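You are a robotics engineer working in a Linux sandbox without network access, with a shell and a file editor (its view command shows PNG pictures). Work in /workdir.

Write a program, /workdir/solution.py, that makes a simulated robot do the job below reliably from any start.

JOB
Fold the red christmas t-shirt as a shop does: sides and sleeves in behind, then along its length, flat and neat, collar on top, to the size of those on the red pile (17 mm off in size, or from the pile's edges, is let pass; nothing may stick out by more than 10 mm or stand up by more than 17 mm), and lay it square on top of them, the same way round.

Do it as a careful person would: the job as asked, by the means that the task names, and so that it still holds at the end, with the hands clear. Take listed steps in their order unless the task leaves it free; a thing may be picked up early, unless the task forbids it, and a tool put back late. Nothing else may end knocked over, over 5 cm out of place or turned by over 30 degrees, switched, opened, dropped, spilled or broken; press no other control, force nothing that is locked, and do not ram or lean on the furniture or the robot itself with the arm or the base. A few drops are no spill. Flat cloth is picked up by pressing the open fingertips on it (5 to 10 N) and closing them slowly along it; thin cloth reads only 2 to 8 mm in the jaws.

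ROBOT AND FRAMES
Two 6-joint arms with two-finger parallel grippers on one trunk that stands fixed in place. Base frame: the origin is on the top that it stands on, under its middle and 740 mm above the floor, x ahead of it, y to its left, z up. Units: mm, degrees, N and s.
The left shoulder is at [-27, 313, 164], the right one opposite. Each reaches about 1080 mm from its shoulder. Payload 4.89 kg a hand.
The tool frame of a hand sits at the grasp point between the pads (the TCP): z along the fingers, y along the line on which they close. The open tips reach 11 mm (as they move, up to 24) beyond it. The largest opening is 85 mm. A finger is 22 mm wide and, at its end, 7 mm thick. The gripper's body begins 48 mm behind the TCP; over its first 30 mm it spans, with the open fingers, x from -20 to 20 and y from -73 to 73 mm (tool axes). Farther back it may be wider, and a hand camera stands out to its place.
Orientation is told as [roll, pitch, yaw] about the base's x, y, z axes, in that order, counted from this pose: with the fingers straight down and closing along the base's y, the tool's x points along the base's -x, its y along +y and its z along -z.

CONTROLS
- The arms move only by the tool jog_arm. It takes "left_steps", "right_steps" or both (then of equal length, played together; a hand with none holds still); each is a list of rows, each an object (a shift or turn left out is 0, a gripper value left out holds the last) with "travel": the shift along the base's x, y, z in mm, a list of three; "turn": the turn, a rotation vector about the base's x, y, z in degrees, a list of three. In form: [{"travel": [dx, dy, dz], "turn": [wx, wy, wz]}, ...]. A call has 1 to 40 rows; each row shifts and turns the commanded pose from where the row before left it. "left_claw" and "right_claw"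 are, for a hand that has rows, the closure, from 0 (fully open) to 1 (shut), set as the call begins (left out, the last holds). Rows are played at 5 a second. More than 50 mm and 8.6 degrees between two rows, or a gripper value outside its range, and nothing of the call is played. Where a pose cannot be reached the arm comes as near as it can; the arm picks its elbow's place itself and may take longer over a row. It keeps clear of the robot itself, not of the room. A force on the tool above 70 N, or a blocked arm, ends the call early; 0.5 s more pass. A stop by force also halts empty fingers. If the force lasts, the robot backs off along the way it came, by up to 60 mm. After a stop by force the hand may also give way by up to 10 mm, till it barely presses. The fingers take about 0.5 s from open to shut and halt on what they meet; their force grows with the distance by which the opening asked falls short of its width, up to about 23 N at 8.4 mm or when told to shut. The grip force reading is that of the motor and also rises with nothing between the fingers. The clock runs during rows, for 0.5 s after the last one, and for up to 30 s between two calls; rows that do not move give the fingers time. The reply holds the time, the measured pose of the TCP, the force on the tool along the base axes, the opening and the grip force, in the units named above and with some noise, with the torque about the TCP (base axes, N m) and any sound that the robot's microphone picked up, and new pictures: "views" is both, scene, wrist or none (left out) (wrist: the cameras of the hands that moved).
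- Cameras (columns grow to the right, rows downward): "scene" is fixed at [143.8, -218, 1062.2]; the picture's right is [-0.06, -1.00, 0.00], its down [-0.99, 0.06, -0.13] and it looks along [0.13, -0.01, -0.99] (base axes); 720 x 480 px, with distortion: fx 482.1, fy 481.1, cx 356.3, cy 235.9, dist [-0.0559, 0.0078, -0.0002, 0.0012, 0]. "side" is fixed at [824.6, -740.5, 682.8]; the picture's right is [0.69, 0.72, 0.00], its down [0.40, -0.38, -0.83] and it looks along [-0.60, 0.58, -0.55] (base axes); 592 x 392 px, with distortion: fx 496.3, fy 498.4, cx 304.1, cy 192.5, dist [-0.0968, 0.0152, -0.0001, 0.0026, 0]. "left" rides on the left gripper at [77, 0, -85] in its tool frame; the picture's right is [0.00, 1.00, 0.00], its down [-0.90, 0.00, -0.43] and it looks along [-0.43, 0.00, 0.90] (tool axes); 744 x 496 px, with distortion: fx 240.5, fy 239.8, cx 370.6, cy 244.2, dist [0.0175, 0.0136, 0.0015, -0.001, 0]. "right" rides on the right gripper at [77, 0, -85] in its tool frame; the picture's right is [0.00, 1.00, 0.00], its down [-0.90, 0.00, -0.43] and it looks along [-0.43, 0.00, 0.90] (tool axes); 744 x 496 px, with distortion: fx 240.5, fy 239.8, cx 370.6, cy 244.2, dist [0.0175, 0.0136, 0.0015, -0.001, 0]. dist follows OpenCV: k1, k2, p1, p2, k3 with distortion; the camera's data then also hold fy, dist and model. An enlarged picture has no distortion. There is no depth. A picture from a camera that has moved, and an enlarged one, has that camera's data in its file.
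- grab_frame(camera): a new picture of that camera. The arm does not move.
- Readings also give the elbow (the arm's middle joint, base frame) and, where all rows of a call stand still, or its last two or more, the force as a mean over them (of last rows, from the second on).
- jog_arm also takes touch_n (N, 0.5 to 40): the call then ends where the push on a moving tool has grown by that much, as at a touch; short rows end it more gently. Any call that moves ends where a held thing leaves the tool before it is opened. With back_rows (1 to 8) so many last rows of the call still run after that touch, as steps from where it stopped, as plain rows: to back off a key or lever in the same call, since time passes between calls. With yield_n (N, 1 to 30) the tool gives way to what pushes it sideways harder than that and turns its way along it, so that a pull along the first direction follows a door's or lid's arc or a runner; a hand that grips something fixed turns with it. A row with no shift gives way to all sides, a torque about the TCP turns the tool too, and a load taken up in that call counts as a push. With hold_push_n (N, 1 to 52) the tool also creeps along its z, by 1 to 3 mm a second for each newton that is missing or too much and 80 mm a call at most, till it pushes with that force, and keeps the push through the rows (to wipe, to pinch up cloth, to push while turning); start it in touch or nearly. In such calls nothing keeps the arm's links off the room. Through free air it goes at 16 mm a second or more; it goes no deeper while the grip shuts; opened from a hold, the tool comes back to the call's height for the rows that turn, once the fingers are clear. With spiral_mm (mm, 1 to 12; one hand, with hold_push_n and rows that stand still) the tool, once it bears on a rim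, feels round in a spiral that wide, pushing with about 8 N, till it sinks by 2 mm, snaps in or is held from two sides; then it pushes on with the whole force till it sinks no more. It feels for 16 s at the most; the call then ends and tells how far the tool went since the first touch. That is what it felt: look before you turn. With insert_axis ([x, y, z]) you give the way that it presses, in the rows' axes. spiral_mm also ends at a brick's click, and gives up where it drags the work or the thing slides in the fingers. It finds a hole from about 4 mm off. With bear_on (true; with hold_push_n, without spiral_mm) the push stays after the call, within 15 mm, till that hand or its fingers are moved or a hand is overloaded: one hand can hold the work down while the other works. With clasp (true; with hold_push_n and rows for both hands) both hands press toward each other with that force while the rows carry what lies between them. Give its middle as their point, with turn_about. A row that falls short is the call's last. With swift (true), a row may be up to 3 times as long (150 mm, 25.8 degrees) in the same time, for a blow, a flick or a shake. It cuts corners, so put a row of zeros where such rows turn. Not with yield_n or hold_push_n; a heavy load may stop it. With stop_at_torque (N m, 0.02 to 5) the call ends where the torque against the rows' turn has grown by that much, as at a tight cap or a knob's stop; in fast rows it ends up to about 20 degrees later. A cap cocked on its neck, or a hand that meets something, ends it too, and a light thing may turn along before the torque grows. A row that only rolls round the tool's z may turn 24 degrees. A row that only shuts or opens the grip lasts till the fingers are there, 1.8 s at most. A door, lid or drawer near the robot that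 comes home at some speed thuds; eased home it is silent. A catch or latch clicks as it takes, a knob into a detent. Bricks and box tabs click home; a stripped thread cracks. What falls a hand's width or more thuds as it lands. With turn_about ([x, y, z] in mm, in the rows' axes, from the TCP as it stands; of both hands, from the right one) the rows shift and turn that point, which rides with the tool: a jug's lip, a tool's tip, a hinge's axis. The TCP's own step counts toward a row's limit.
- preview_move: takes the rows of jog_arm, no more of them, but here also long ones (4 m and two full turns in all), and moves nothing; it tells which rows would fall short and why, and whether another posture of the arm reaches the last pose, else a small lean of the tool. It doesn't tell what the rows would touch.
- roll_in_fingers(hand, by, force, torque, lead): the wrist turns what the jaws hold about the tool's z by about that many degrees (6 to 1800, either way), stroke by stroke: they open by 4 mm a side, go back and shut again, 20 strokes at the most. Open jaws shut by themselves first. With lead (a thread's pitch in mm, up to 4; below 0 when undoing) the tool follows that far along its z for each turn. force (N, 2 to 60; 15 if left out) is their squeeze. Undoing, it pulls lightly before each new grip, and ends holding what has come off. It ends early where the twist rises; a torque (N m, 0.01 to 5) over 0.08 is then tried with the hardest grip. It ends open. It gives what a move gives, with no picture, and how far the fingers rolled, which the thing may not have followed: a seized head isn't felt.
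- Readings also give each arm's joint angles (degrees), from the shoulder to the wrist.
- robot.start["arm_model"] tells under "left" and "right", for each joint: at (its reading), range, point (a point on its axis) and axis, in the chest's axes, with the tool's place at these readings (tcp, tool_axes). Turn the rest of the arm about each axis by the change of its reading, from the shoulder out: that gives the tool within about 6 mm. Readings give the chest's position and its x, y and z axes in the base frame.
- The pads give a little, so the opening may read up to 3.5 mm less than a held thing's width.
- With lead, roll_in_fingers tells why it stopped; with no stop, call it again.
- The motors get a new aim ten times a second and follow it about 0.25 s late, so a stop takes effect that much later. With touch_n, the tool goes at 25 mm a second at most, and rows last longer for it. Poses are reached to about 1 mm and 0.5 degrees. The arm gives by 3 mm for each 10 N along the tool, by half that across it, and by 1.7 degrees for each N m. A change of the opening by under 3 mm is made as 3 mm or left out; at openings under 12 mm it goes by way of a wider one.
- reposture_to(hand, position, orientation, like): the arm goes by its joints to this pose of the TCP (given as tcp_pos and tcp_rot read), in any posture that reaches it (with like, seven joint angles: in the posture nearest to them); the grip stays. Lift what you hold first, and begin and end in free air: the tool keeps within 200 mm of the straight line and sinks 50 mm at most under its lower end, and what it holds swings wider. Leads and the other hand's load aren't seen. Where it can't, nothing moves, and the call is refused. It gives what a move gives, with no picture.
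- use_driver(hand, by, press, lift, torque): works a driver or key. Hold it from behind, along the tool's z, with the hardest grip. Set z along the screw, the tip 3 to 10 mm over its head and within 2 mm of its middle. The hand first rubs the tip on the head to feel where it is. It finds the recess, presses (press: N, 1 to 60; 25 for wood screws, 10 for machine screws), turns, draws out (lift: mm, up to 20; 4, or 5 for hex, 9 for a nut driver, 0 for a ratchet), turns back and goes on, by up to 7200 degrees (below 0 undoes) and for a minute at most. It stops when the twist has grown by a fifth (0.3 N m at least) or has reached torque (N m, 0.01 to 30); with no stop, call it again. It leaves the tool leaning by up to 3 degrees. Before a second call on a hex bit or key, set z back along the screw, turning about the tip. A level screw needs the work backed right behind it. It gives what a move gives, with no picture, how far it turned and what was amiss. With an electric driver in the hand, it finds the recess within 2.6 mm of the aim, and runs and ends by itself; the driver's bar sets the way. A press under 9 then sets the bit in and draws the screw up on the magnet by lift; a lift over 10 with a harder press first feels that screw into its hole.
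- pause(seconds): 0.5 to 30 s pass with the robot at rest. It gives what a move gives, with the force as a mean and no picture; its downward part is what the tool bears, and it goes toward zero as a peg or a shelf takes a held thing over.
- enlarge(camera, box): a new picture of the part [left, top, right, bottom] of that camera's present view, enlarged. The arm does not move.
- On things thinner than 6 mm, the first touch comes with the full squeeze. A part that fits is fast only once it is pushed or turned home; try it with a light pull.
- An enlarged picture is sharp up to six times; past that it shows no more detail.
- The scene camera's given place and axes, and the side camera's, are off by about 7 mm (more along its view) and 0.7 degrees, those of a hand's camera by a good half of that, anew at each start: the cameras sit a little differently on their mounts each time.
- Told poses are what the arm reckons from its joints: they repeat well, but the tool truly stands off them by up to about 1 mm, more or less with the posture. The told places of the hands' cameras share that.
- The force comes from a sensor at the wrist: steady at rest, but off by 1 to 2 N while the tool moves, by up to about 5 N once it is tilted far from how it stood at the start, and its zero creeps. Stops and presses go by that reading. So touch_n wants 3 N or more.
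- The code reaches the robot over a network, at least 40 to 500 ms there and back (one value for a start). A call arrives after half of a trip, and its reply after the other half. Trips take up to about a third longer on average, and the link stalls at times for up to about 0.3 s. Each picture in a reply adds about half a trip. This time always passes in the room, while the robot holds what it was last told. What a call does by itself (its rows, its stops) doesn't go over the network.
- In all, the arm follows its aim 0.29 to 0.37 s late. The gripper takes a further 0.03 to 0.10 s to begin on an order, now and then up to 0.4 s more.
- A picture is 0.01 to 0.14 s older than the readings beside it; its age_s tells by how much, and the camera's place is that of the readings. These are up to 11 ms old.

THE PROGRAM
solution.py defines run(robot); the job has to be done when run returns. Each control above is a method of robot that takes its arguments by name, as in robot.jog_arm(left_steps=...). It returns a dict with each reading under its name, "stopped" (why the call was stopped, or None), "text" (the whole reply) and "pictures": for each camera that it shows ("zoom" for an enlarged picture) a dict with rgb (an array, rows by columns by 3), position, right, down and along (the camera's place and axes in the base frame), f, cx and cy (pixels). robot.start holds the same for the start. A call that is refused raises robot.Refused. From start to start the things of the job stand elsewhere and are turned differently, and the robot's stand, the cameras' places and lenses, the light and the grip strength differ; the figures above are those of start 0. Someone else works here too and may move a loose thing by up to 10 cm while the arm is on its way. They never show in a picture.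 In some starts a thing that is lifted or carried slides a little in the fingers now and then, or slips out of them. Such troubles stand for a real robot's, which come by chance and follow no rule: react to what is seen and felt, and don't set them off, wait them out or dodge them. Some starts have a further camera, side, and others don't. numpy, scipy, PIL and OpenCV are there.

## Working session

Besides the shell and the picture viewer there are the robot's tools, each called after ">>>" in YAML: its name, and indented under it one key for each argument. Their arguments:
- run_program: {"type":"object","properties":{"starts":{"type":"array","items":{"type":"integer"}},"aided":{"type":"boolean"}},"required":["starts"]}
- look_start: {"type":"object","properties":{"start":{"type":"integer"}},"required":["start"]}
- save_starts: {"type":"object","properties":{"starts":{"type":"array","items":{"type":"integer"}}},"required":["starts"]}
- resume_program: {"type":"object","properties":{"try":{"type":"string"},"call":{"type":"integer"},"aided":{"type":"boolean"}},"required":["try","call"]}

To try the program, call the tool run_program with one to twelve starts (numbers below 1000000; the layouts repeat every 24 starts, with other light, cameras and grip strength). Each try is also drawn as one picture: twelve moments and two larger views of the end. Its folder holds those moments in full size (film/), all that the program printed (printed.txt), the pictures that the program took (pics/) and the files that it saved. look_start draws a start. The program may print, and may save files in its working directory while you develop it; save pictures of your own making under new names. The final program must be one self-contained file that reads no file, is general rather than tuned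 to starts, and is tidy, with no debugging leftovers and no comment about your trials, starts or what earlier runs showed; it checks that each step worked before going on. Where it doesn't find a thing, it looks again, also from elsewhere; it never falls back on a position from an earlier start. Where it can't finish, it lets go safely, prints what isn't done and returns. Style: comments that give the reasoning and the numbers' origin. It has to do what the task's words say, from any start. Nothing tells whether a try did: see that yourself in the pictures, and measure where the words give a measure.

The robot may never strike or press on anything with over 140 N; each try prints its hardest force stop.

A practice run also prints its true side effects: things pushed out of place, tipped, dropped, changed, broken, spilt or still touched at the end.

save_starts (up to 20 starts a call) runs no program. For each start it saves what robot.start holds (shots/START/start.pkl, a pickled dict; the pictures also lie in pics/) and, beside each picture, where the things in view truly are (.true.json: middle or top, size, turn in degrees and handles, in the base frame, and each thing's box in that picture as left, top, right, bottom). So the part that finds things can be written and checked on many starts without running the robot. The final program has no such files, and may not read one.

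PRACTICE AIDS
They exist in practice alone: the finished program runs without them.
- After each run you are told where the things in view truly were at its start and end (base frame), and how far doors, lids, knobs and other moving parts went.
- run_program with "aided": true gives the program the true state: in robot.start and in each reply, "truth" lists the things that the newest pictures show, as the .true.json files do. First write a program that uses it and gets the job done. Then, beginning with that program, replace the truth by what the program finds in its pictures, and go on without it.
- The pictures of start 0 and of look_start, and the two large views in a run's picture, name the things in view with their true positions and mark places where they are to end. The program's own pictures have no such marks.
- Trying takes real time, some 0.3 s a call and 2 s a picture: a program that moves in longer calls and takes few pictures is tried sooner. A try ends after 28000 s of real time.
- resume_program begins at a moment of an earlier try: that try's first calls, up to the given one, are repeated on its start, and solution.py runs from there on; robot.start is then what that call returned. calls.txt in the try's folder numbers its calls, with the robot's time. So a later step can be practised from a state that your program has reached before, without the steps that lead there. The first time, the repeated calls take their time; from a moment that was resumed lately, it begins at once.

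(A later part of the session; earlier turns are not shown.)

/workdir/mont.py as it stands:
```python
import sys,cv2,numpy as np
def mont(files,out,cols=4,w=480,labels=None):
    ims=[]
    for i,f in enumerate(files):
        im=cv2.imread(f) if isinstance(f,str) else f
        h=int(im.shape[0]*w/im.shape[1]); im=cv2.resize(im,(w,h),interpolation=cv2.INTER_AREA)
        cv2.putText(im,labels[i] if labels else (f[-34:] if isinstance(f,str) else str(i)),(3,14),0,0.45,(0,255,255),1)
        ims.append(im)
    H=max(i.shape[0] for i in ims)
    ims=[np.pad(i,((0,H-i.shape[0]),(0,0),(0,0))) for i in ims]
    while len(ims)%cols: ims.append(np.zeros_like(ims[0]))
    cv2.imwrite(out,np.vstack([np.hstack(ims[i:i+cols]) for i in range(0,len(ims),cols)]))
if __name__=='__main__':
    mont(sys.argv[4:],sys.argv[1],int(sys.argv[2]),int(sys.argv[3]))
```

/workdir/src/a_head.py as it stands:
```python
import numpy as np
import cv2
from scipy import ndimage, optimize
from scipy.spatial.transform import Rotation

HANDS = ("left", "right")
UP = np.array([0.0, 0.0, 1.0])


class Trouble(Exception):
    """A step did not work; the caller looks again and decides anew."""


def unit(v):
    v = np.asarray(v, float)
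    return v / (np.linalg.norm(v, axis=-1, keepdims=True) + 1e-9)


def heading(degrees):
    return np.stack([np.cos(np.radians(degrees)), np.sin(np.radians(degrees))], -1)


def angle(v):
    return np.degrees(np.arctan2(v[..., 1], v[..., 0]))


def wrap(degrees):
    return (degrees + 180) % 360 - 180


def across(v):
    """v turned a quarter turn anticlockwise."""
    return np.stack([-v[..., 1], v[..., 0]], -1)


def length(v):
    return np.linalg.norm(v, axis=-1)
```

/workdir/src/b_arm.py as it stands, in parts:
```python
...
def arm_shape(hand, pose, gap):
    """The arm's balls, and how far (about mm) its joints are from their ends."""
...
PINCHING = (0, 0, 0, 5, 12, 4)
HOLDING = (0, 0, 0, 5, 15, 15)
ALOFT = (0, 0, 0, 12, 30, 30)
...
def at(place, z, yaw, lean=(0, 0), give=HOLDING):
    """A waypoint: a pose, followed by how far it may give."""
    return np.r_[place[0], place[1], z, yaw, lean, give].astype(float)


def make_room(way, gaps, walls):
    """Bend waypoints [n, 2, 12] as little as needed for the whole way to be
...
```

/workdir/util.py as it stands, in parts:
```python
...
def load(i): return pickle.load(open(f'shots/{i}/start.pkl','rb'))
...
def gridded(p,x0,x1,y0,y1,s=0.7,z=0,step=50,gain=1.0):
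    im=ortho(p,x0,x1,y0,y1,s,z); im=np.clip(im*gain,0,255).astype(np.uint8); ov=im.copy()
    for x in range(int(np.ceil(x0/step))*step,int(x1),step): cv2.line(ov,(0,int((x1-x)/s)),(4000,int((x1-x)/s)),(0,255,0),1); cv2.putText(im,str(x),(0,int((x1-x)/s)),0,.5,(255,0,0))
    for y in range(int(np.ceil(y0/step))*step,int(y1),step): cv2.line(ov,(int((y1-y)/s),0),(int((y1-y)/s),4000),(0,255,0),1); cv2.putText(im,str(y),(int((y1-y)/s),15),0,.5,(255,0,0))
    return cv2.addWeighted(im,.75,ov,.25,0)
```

View /workdir/v/m.png

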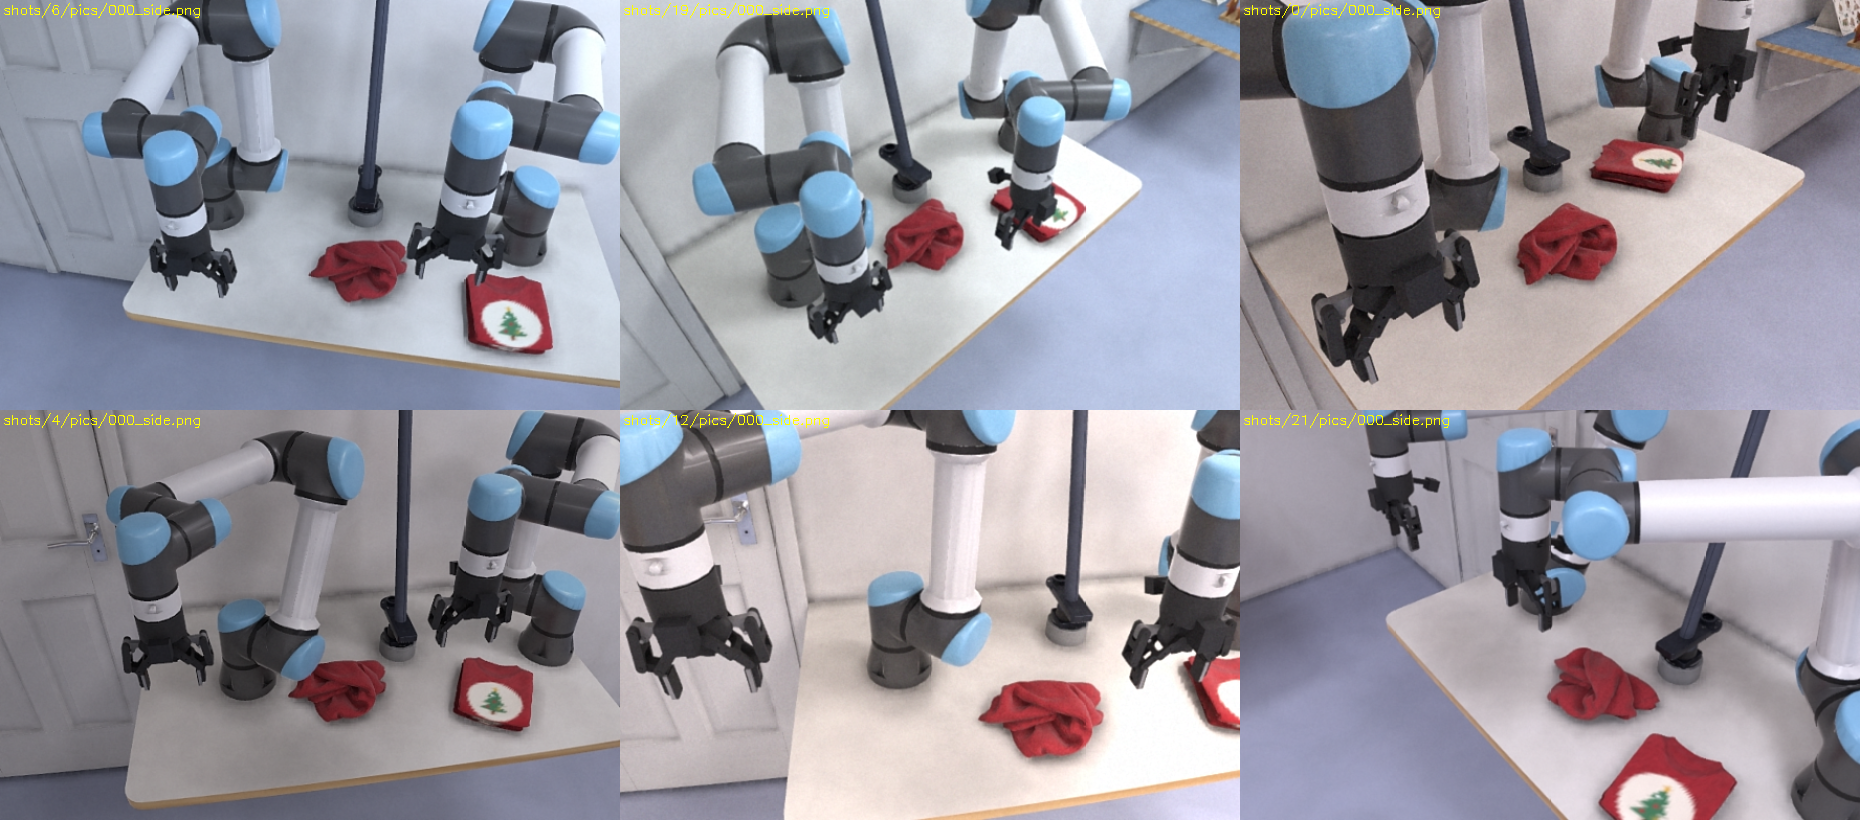

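```bash
cd /workdir; cat > t4.py <<'E'
exec(open('src/a_head.py').read()+open('src/b_arm.py').read())
import sys
P={0:(128,219,116),1:(194,184,114),2:(264,175,86),3:(160,215,100),4:(217,195,62),6:(308,364,91),7:(218,152,65),12:(280,305,80),19:(297,217,88),21:(282,212,102),5:(209,-223,-64),8:(145,-207,-95),9:(134,-227,-90),11:(197,-207,-83),13:(176,-175,-72),14:(251,-272,-74),16:(267,-276,-99),18:(90,-170,-90),20:(264,-224,-70),23:(264,-119,-109)}
for W in (210,):
  for k,(x,y,yaw) in P.items():
    A=yaw>0; walls=[(np.array([-1.,0,0]),W)] if A else [(np.array([1.,0,0]),545.)]
    c=np.array([x,y],float); a=heading(yaw+90.); n=across(a); out=[]
    for name,d,hl,hw in (('collar',a,100,78),('fold',-a,105,70),('s+',n,85,95),('s-',-n,85,95)):
        best=None
        for order in (1,-1):
          for k0 in range(-2,3):
            for k1 in range(-2,3):
              way=[]
              for h,kk in ((0,k0),(1,k1)):
                o=across(d)*hw*order*(1,-1)[h]; yw=angle(d)+90+180*kk
                way.append([at(c+d*hl*t+o,z,yw,give=g) for t,z,g in ((-1,280,ALOFT),(0,170,ALOFT),(.6,100,ALOFT),(1,55,HOLDING))])
              way=np.array(way).transpose(1,0,2)
              if min(arm_shape(h,way[:,h,:6],0)[1][:,2].min() for h in (0,1))<-20: continue
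              poses,cost,room=make_room(way,[30,30],walls)
              if best is None or cost<best[0]: best=cost,room,poses
        p=best[2][-1]; out.append(f"{name} c{best[0]:.0f} r{best[1]:.0f} L({p[0,4:]@d:.0f},{p[0,4:]@across(d):.0f}) R({p[1,4:]@d:.0f},{p[1,4:]@across(d):.0f})")
    print(W,k,' | '.join(out),flush=True)
E
python3 t4.py
```

```text
210 0 collar c184 r2 L(2,52) R(31,-1) | fold c26 r11 L(-12,-34) R(16,-34) | s+ c1 r12 L(-0,-8) R(1,1) | s- c2 r12 L(0,11) R(-9,-9)
210 1 collar c7 r12 L(-27,2) R(9,12) | fold c6 r12 L(19,-6) R(-16,-3) | s+ c3 r12 L(2,-11) R(0,0) | s- c3 r12 L(-10,19) R(0,0)
210 2 collar c4 r12 L(-18,15) R(0,0) | fold c5 r12 L(10,-6) R(-0,-1) | s+ c0 r12 L(-0,2) R(1,-2) | s- c1 r12 L(-8,-10) R(-0,-2)
210 3 collar c16 r12 L(8,-1) R(-34,22) | fold c12 r12 L(-23,-4) R(16,-2) | s+ c3 r12 L(1,-11) R(-0,-0) | s- c6 r12 L(-21,19) R(0,0)
210 4 collar c5 r12 L(10,12) R(-16,-4) | fold c6 r12 L(-9,-13) R(8,3) | s+ c1 r12 L(-4,5) R(5,-4) | s- c3 r12 L(1,-15) R(-9,-8)
210 6 collar c15 r12 L(-18,26) R(-29,17) | fold c2 r12 L(7,2) R(3,-1) | s+ c1 r12 L(-1,7) R(6,-2) | s- c7 r12 L(6,-22) R(-10,-1)
210 7 collar c4 r12 L(9,1) R(-19,-0) | fold c4 r12 L(-10,-9) R(10,4) | s+ c0 r12 L(-2,2) R(2,-2) | s- c1 r12 L(1,-9) R(-6,-1)
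210 12 collar c16 r12 L(4,27) R(-34,-1) | fold c5 r12 L(11,1) R(1,-1) | s+ c1 r12 L(0,8) R(6,-2) | s- c5 r12 L(-5,-21) R(-8,-14)
210 19 collar c3 r12 L(-21,5) R(0,1) | fold c4 r12 L(10,2) R(0,0) | s+ c0 r12 L(-0,2) R(1,-2) | s- c1 r12 L(-5,-9) R(-0,1)
210 21 collar c5 r12 L(-17,19) R(1,2) | fold c6 r12 L(9,-7) R(-1,-2) | s+ c0 r12 L(-0,1) R(1,-1) | s- c5 r12 L(-23,-10) R(-2,-6)
210 5 collar c0 r12 L(1,1) R(-1,1) | fold c14 r9 L(-40,-11) R(2,-1) | s+ c0 r12 L(0,0) R(4,-1) | s- c8 r12 L(-11,18) R(-5,25)
210 8 collar c0 r12 L(0,0) R(-0,6) | fold c3 r12 L(-4,-11) R(11,-8) | s+ c0 r12 L(0,0) R(0,0) | s- c6 r12 L(0,0) R(-25,-14)
210 9 collar c2 r12 L(-2,5) R(-3,9) | fold c5 r12 L(-7,-13) R(13,-16) | s+ c0 r12 L(0,0) R(1,0) | s- c42 r6 L(-0,1) R(-60,-31)
210 11 collar c0 r12 L(0,0) R(0,0) | fold c6 r12 L(-8,-17) R(8,-19) | s+ c0 r12 L(0,0) R(0,0) | s- c8 r12 L(0,0) R(-34,0)
210 13 collar c0 r12 L(0,0) R(0,0) | fold c4 r12 L(-4,-13) R(-4,-18) | s+ c0 r12 L(0,0) R(0,0) | s- c6 r12 L(0,0) R(-30,-0)
210 14 collar c1 r12 L(2,-0) R(-2,4) | fold c19 r9 L(-46,-5) R(2,-5) | s+ c2 r12 L(5,2) R(4,-9) | s- c6 r12 L(-7,16) R(-2,22)
210 16 collar c0 r12 L(0,0) R(-2,2) | fold c8 r12 L(-23,-4) R(16,0) | s+ c0 r12 L(1,1) R(2,2) | s- c10 r12 L(-0,1) R(-38,5)
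210 18 collar c0 r12 L(0,0) R(-0,3) | fold c3 r12 L(-16,-2) R(5,-2) | s+ c4 r10 L(0,0) R(-20,4) | s- c1 r12 L(0,0) R(-7,-7)
210 20 collar c0 r12 L(0,0) R(0,0) | fold c2 r12 L(-10,7) R(9,-4) | s+ c0 r12 L(0,0) R(0,0) | s- c1 r12 L(-6,2) R(3,10)
210 23 collar c0 r12 L(0,0) R(0,0) | fold c0 r12 L(0,0) R(0,0) | s+ c0 r12 L(0,0) R(-0,-0) | s- c0 r12 L(-0,0) R(0,-0)
```

```bash
cd /workdir; for k in 88 20 40; do echo == $k; grep -v '^    T' runs/012_start$k/log.txt | grep -B5 'left the tool\|70 N' | head -6 | cut -c1-180; done; echo; grep -h '^   ' runs/012_start*/log.txt | grep -o ' [0-9]\.[0-9]/[0-9]*' | sort | uniq -c | awk '{printf "%s:%s ", $2,$1}'; echo; for k in 16 40 64 88 20 8 13 0 24 6 30 19; do grep '^tail' runs/012_start$k/log.txt; done; python3 mont.py v/m.png 6 300 $(for k in 16 40 64 88 20 8 13 0 24 6 30 19; do echo runs/012_start$k/a0.png; done) runs/012_start{6,30,19}/a1.png runs/012_start19/b1.png
```

```text
== 88
choice 0.4 (1, 0)
   pinch/travel 76.3 | [213,126,90,84,0,0] F[0,0,0] 30.4/0 | [179,-97,90,84,0,0] F[0,0,0] 30.4/0 top 31.0
   side_fold/pinch 78.8 | [213,126,0,84,0,0] F[0,2,12] 29.6/1 | [179,-97,0,84,0,0] F[1,-2,11] 30.0/1 top 27.0
   side_fold/pinch 80.9 | [213,126,1,84,0,0] F[2,-1,11] 2.4/8 | [179,-97,1,84,0,0] F[2,0,11] 3.6/13 top 27.0
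   side_fold/follow 85.4 | [346,162,9,84,0,0] F[0,0,0] 0.0/30 | [250,-104,9,84,0,0] F[-1,0,3] 3.2/10 top 35.0
    ! ['stopped in row 16 (left hand): the held thing left the tool; the commanded pose is now the measured one']
== 20
choice 1.0 (1, 0)
   pinch/travel 81.4 | [527,170,90,-89,0,0] F[0,0,0] 30.4/0 | [453,-43,90,91,0,0] F[0,0,0] 30.0/0 top 33.0
   side_fold/pinch 82.9 | [527,170,0,-89,0,0] F[-1,0,4] 30.4/0 | [453,-43,0,91,0,0] F[-1,-1,12] 30.8/2 top 33.0
   side_fold/pinch 84.0 | [527,170,1,-89,0,0] F[0,1,2] 3.2/9 | [453,-43,1,91,0,0] F[-2,0,10] 2.4/29 top 32.0
   side_fold/follow 86.2 | [341,266,9,-89,-1,0] F[0,0,-1] 0.0/0 | [489,-43,9,91,0,0] F[0,0,0] 2.4/28 top 33.0
    ! ['stopped in row 8 (left hand): the held thing left the tool; the commanded pose is now the measured one']
== 40
choice 0.5 (1, 0)
   pinch/travel 93.0 | [465,74,90,-72,0,0] F[0,0,0] 30.1/0 | [441,-72,90,108,0,0] F[0,0,-1] 29.4/0 top 39.0
   side_fold/pinch 94.9 | [465,74,0,-72,0,0] F[0,2,9] 30.4/1 | [441,-72,0,108,0,0] F[-2,0,11] 30.4/2 top 39.0
   side_fold/pinch 96.3 | [465,74,1,-72,0,0] F[0,-1,6] 1.9/38 | [441,-72,1,108,0,0] F[-2,-1,11] 2.5/38 top 38.0
   side_fold/follow 99.0 | [290,168,9,-72,0,0] F[1,-1,0] 1.9/38 | [510,-49,9,108,0,0] F[0,1,0] 1.6/38 top 39.0
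    ! ['stopped in row 10 (right hand): the force on the tool passed its limit at 70 N (the readings are from after the stop); the commanded pose is now the measured one']

0.0/0:1 0.0/25:2 0.0/26:1 0.0/30:1 1.1/30:3 1.5/30:1 1.6/38:1 1.7/35:2 1.9/38:2 2.0/34:2 2.0/35:6 2.0/36:1 2.0/37:2 2.4/19:1 2.4/20:9 2.4/28:3 2.4/29:5 2.4/33:1 2.4/34:3 2.4/36:1 2.4/37:12 2.4/8:1 2.5/38:5 2.5/5:1 2.5/6:1 2.7/35:1 2.7/37:2 2.8/19:3 2.8/20:9 2.8/29:2 2.8/36:1 2.8/37:3 2.8/38:8 2.8/5:1 2.8/7:1 2.9/22:1 2.9/23:2 2.9/27:3 2.9/30:4 3.1/26:2 3.1/27:12 3.1/31:1 3.1/32:3 3.1/33:3 3.1/34:7 3.1/35:9 3.1/40:1 3.1/41:3 3.1/7:1 3.1/8:4 3.1/9:1 3.2/10:1 3.2/19:2 3.2/20:5 3.2/23:1 3.2/29:2 3.2/30:1 3.2/36:5 3.2/37:4 3.2/5:1 3.2/9:1 3.6/13:1 3.6/19:1 3.6/20:5 3.6/23:4 3.6/24:1 3.6/26:2 3.6/27:1 3.6/28:2 3.6/29:6 3.6/30:4 3.6/31:1 3.6/32:8 3.6/33:2 3.6/34:1 3.6/37:11 3.6/40:1 3.6/41:8 3.6/5:1 3.6/7:1 3.6/8:5 3.6/9:1 3.7/11:1 3.7/34:2 3.7/35:6 3.7/37:2 3.7/38:9 4.0/11:1 4.0/22:2 4.0/23:9 4.0/28:1 4.0/29:3 4.0/30:8 4.0/31:2 4.0/34:1 4.0/7:1 4.1/10:1 4.1/11:1 4.1/12:1 4.1/13:1 4.1/4:1 4.1/5:2 4.1/8:1 4.1/9:1 4.3/22:2 4.3/6:1 4.4/10:1 4.4/8:1 4.8/13:1 5.3/4:1 
tail [361.0, -27.5] [[398.0, -249.0], [318.0, -37.0], [363.0, -25.0], [400.0, -310.0]]
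tail [424.0, -51.5] [[403.0, -290.0], [297.0, -104.0], [437.0, -62.0], [383.0, -307.0]]
tail [338.5, -29.0] [[406.0, -240.0], [313.0, -50.0], [336.0, -30.0], [393.0, -314.0]]
tail [424.0, -44.0] [[387.0, -256.0], [305.0, -66.0], [429.0, -45.0], [384.0, -306.0]]
tail [350.5, 32.5] [[387.0, -189.0], [322.0, 18.0], [343.0, 36.0], [386.0, -232.0]]
tail [374.5, 35.5] [[380.0, -249.0], [313.0, 15.0], [372.0, 39.0], [395.0, -251.0]]
tail [347.5, 71.5] [[389.0, -193.0], [309.0, 51.0], [348.0, 74.0], [398.0, -197.0]]
tail [412.0, -171.5] [[309.0, -307.0], [412.0, -169.0], [290.0, -236.0], [335.0, -374.0]]
tail [418.0, -170.0] [[294.0, -325.0], [410.0, -166.0], [299.0, -238.0], [336.0, -373.0]]
tail [418.0, -173.0] [[280.0, -299.0], [414.0, -176.0], [325.0, -219.0], [334.0, -372.0]]
tail [416.5, -164.0] [[275.0, -316.0], [413.0, -163.0], [348.0, -222.0], [335.0, -370.0]]
tail [359.5, -149.0] [[287.0, -300.0], [365.0, -153.0], [362.0, -170.0], [327.0, -350.0]]
```

View /workdir/v/m.png

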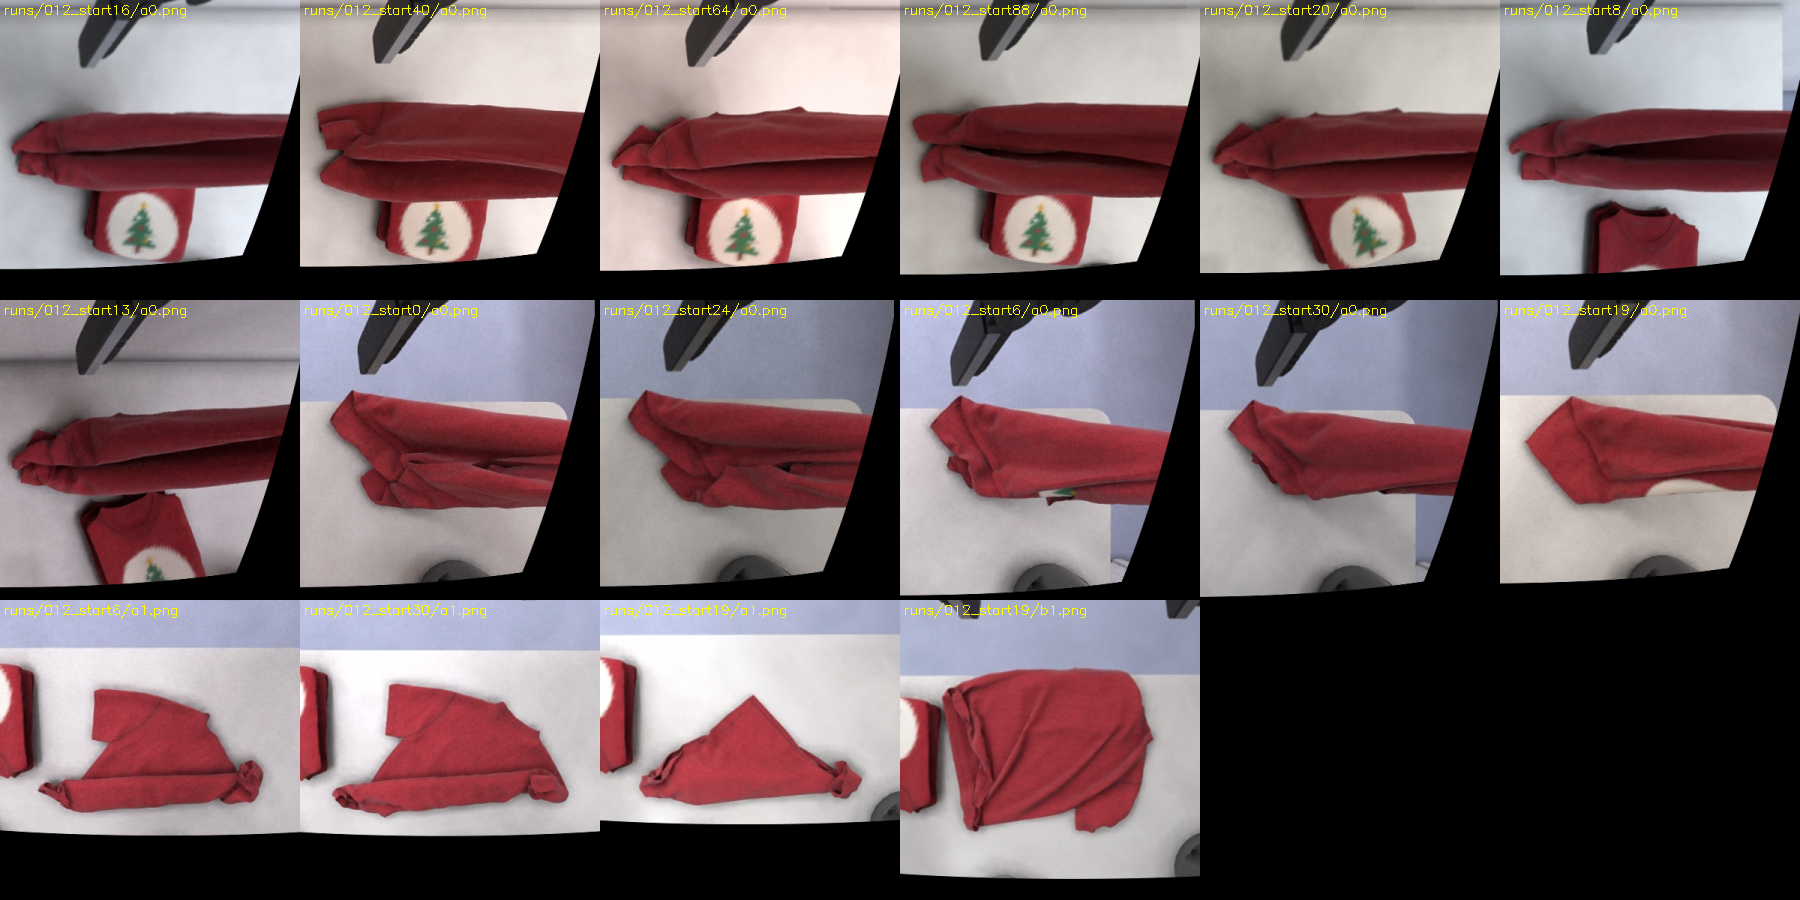

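```bash
cd /workdir; cat > t5.py <<'E'
exec(open('src/a_head.py').read()+open('src/b_arm.py').read())
import sys
def best(tracks,walls,order):
    T=[]
    for h,t in zip(order,tracks):
        t=np.array(t); T.append([o for o in (t+np.eye(12)[3]*180*k for k in range(-3,4)) if arm_shape(h,o[:,:6],30)[1][:,2].min()>-20])
    r=1e3
    for a in T[0]:
        for b in T[1]:
            w=[0,0]; w[order[0]]=a; w[order[1]]=b
            p,c,room=make_room(np.stack(w,1),[30,30],walls)
            if room>4: r=min(r,c)
    return r
A=int(sys.argv[1]); sg=-1
walls=[(np.array([-1.,0,0]),210.),(np.array([0,-1.,0]),670.)] if A else [(np.array([0,-1.,0]),690.)]
for tilt in (-25,-14,0,12):
    print('tilt',tilt,' rows y_h, cols x_h',list(range(230,451,40)))
    for yh in (-160,-100,-60,-20,30):
        out=[]
        for xh in range(230,451,40):
            a=np.array([np.sin(np.radians(tilt)),sg*np.cos(np.radians(tilt))]); n=across(a); n*=-np.sign(n[0]); H=np.array([xh,sg*yh])
            P=lambda u,v:H+n*u+a*(420-v)
            ys=angle(n)+90; cuff=angle(n*0.87-a*0.49)+90
            c=best([[at(P(155,405),0,ys,give=PINCHING),at(P(90,405),60,ys),at(P(30,405),9,ys)],[at(P(215,132),0,cuff,give=PINCHING),at(P(90,132),80,cuff),at(P(-30,132),9,cuff)]],walls,(0,1))
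            out.append('  - ' if c>99 else '%4.0f'%c)
        print('%5d'%yh,*out,flush=True)
E
python3 t5.py 1 > v/t5a.txt & python3 t5.py 0 > v/t5b.txt; wait; paste v/t5a.txt v/t5b.txt | cut -c1-150
```

```text
tilt -25  rows y_h, cols x_h [230, 270, 310, 350, 390, 430]	tilt -25  rows y_h, cols x_h [230, 270, 310, 350, 390, 430]
 -160   -    -    -    -    21    0	 -160   -    -    -    -    21    0
 -100    1    5   -    -     6    0	 -100    0    4   -    -     6    0
  -60    3    3    2    2    1    0	  -60    0    0    0    0    0    0
  -20    7    7    6    5    3    1	  -20    3    2    1    0    0    0
   30   17   14   13   10    7    4	   30   17   10    7    5    3    1
tilt -14  rows y_h, cols x_h [230, 270, 310, 350, 390, 430]	tilt -14  rows y_h, cols x_h [230, 270, 310, 350, 390, 430]
 -160   12   40   -     8    0    0	 -160   10   39   -     8    0    0
 -100    2    2    1    1    0    0	 -100    0    0    0    0    0    0
  -60    6    5    4    3    1    0	  -60    0    0    0    0    0    0
  -20   12   10    9    6    3    1	  -20    6    4    4    2    1    0
   30   -    26   19   13    7    4	   30   -    25   11    6    4    2
tilt 0  rows y_h, cols x_h [230, 270, 310, 350, 390, 430]	tilt 0  rows y_h, cols x_h [230, 270, 310, 350, 390, 430]
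 -160    1    0    0    0    0    0	 -160    0    0    0    0    0    0
 -100    4    3    2    0    0    0	 -100    0    0    0    0    0    0
  -60   15    7    5    3    1    0	  -60   10    3    2    1    1    0
  -20   -    15    9    5    2    1	  -20   -     8    5    4    2    1
   30   -    -    -     9    6    3	   30   -    -    23    8    6    3
tilt 12  rows y_h, cols x_h [230, 270, 310, 350, 390, 430]	tilt 12  rows y_h, cols x_h [230, 270, 310, 350, 390, 430]
 -160    0    0    0    0    0    0	 -160    0    0    0    0    0    0
 -100    7    3    1    0    0    0	 -100    4    1    1    0    0    0
  -60   -     7    3    2    0    0	  -60   -     4    3    2    0    0
  -20   24   10    6    4    2    0	  -20   20    8    6    4    2    0
   30   -    -    25    9    5    1	   30   -    -    25    9    5    1
```

```bash
cd /workdir; python3 - <<'E'
import cv2,numpy as np
from util import *
from mont import mont
ims=[];L=[]
for i in (5,8,9,10,11,13,14,15,16,17,18,20,22,23,1,2,3,7):
    s=load(i); ims.append(gridded(s['pictures']['scene'],-350,800,-850,850,s=3.6,step=200)); L.append(str(i))
mont(ims,'v/m.png',4,472,L)
mont([f'shots/{i}/pics/000_side.png' for i in (5,8,13,16,18,23)],'v/m2.png',3,560)
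E
```

```text
(no output)
```

View /workdir/v/m.png

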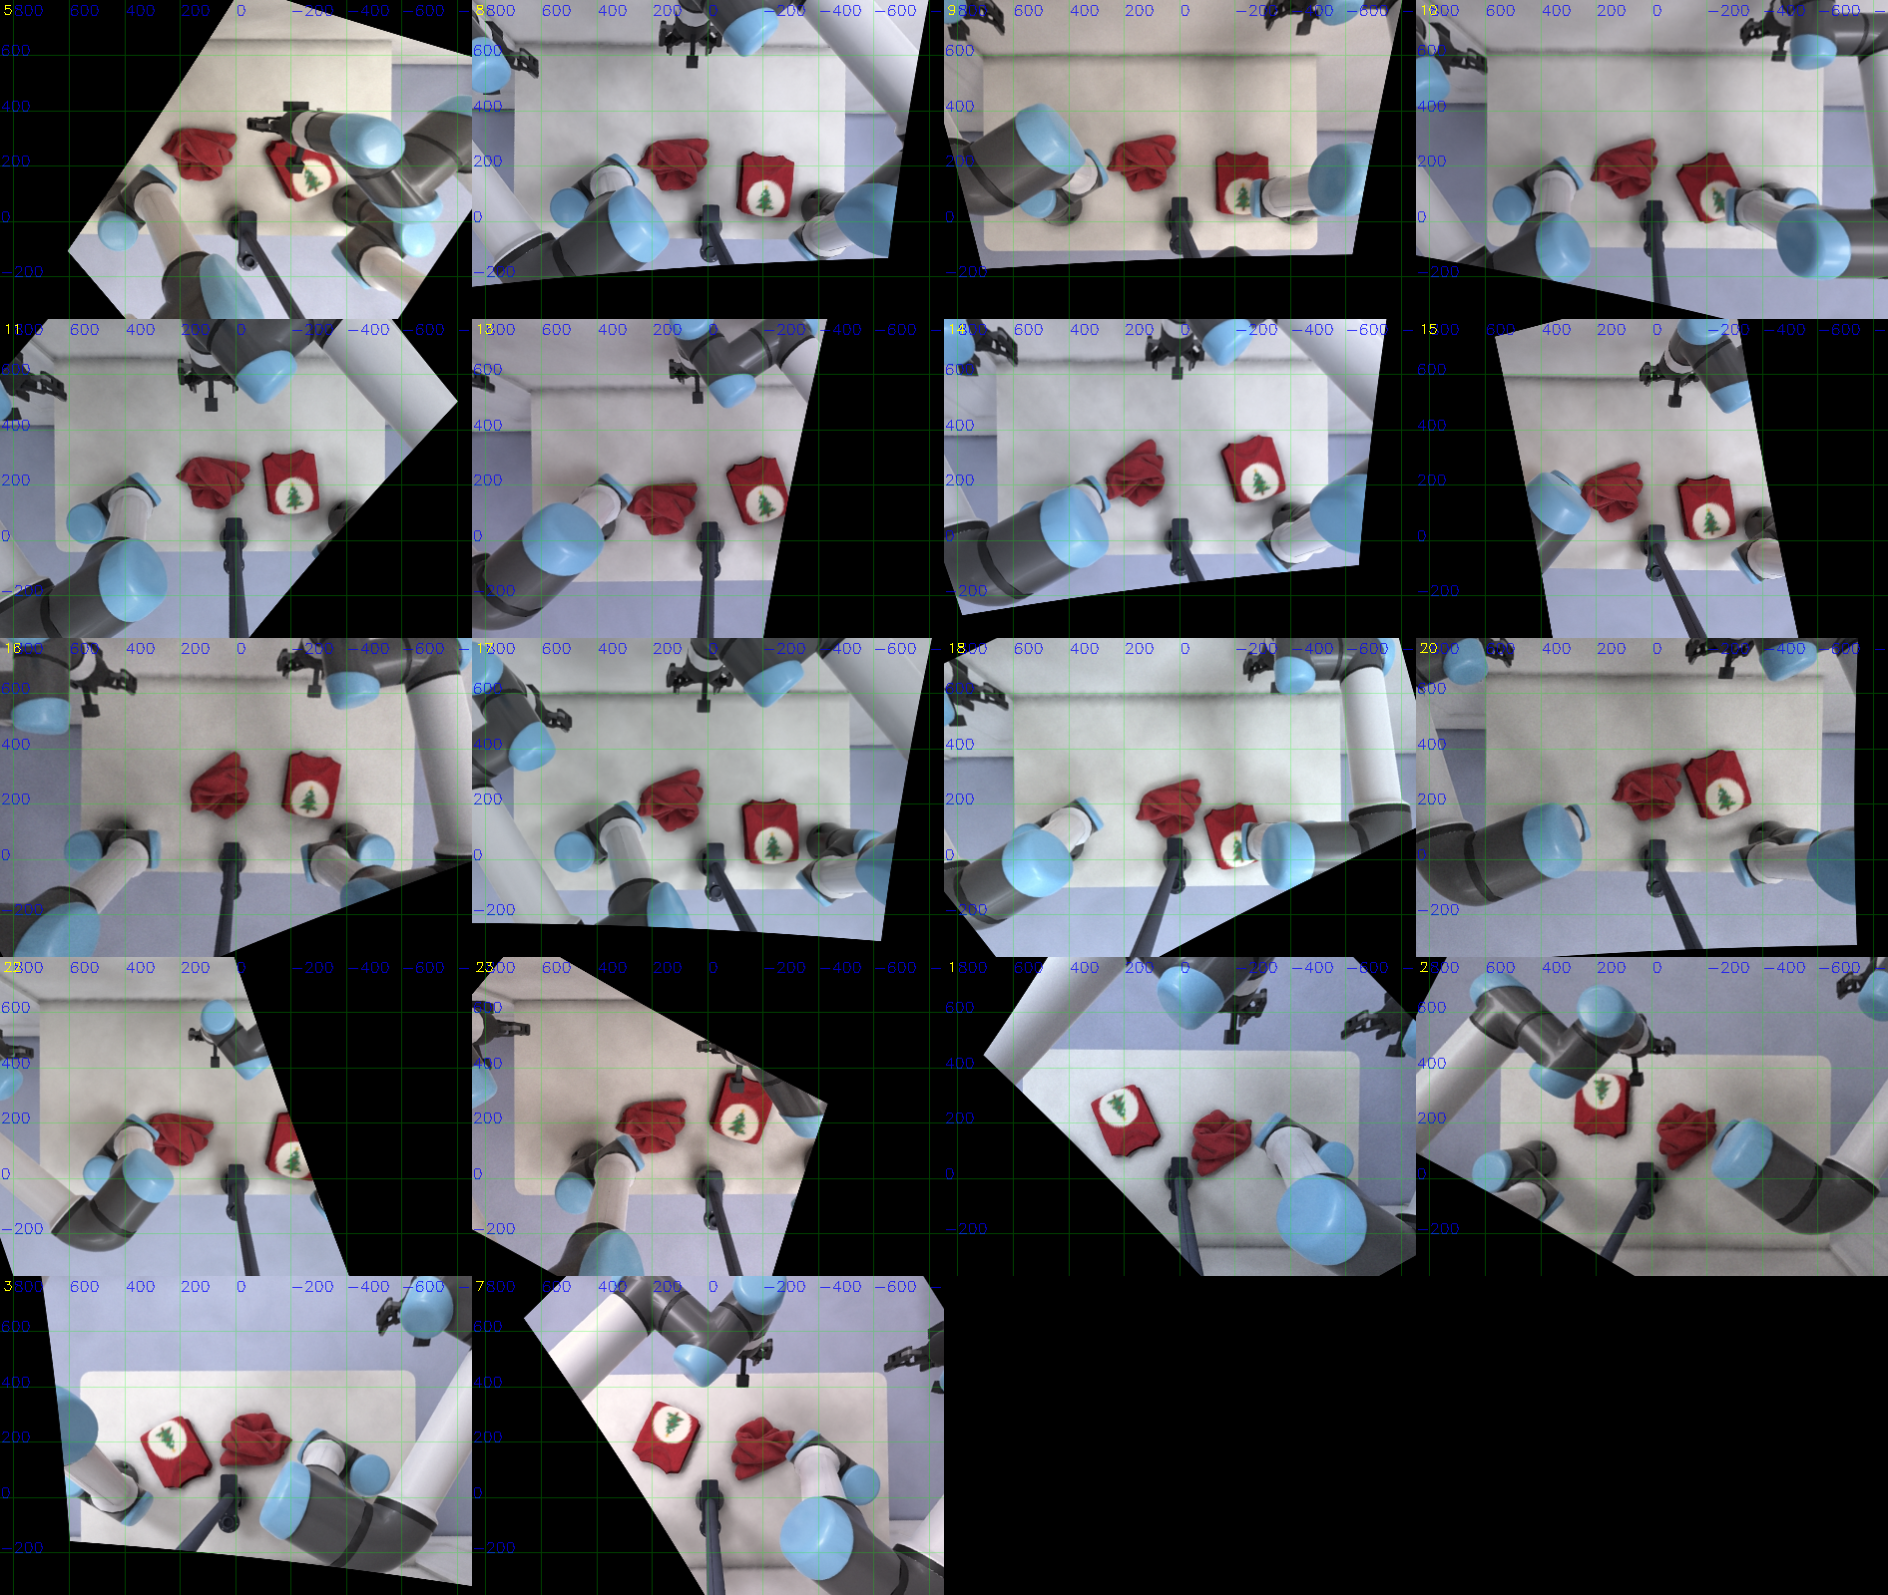

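View /workdir/v/m2.png

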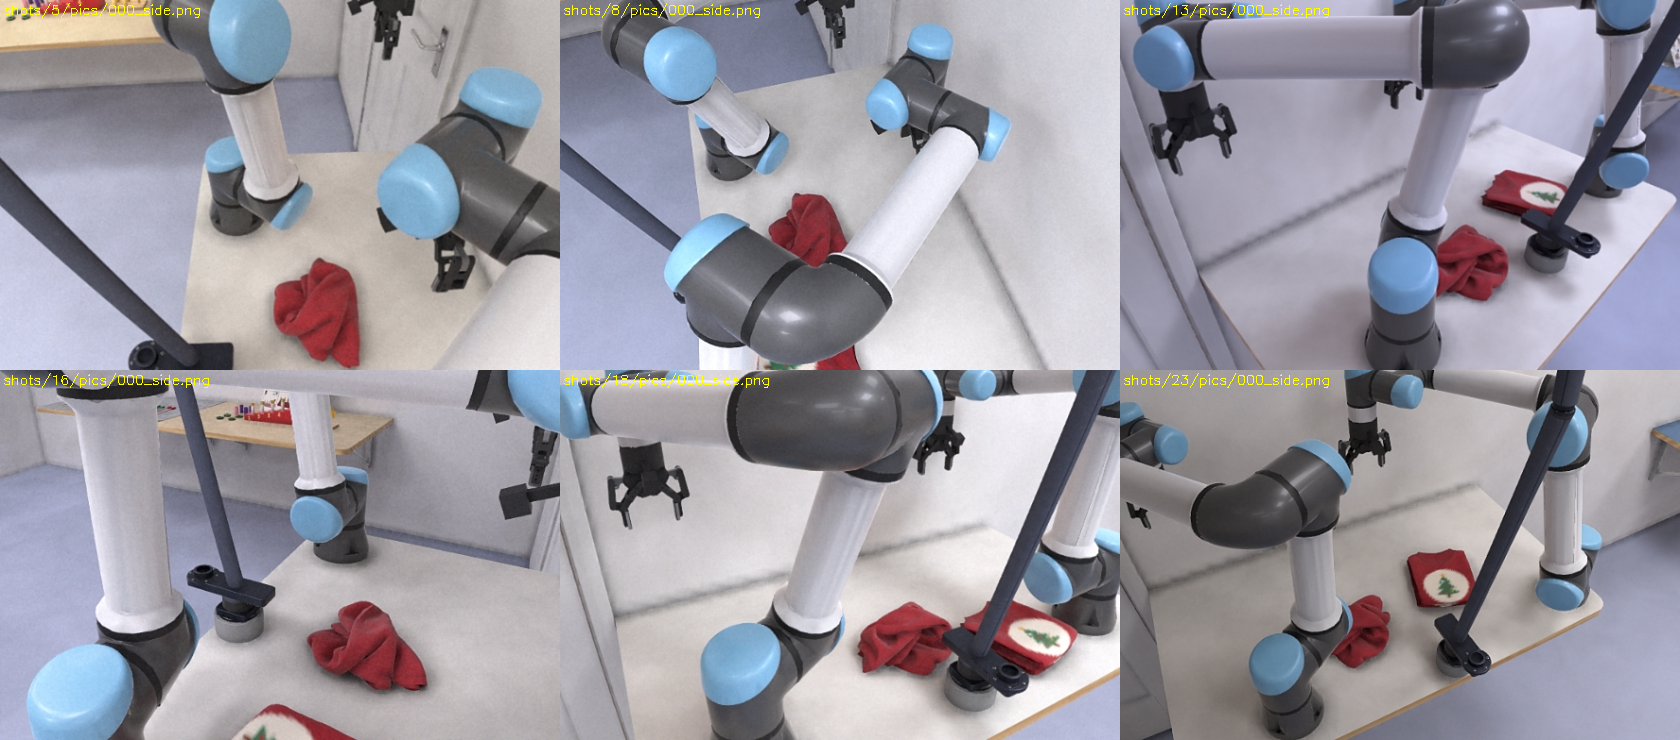

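```bash
cd /workdir
cat > t6.py <<'E'
exec(open('t5.py').read().split("A=int")[0])
walls=[(np.array([-1.,0,0]),205.)]
sg=1
for order,name in (((1,0),'near=right (crossed)'),((0,1),'near=left')):
  for tilt in (-15,0,15):
    print(name,'tilt',tilt,'rows collar y, cols x',list(range(240,421,45)))
    for y in (100,160,220,280,340):
        out=[]
        for x in range(240,421,45):
            a=np.array([np.sin(np.radians(tilt)),np.cos(np.radians(tilt))]); n=across(a); c=np.array([x,y]); yw=angle(a)+90
            cst=best([[at(c+n*78*k,0,yw,give=PINCHING),at(c+n*78*k-a*50,130,yw,give=ALOFT),at(c+n*78*k-a*170,260,yw,give=ALOFT)] for k in (1,-1)],walls,order)
            out.append('  - ' if cst>99 else '%4.0f'%cst)
        print('%5d'%y,*out,flush=True)
E
python3 t6.py
```

```text
near=right (crossed) tilt -15 rows collar y, cols x [240, 285, 330, 375, 420]
  100    0    0    0    0    0
  160    0    0    0    0    0
  220    2    1    1    1    1
  280   17    4    1    1    1
  340   27    9    6    1    1
near=right (crossed) tilt 0 rows collar y, cols x [240, 285, 330, 375, 420]
  100    0    0    0    1    1
  160    1    1    1    1    1
  220    3    1    1    1    1
  280   11    5    3    1    1
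  340   18    8    5    1    1
near=right (crossed) tilt 15 rows collar y, cols x [240, 285, 330, 375, 420]
  100    1    1    1    1    1
  160    1    1    1    1    1
  220    5    3    1    1    1
  280    7    5    2    1    1
  340   17    7    5    2    2
near=left tilt -15 rows collar y, cols x [240, 285, 330, 375, 420]
  100    0    0    0    1    1
  160    0    0    0    0    0
  220    5    2    0    0    0
  280   16    8    3    0    0
  340   42   14    4    1    0
near=left tilt 0 rows collar y, cols x [240, 285, 330, 375, 420]
  100    0    0    0    0    0
  160    1    0    0    0    0
  220    8    3    1    0    0
  280   17    7    3    0    0
  340   -    12    4    1    0
near=left tilt 15 rows collar y, cols x [240, 285, 330, 375, 420]
  100    0    0    0    0    0
  160    2    1    0    0    0
  220    8    4    1    0    0
  280   17    8    4    1    0
  340   52   12    6    2    0
```

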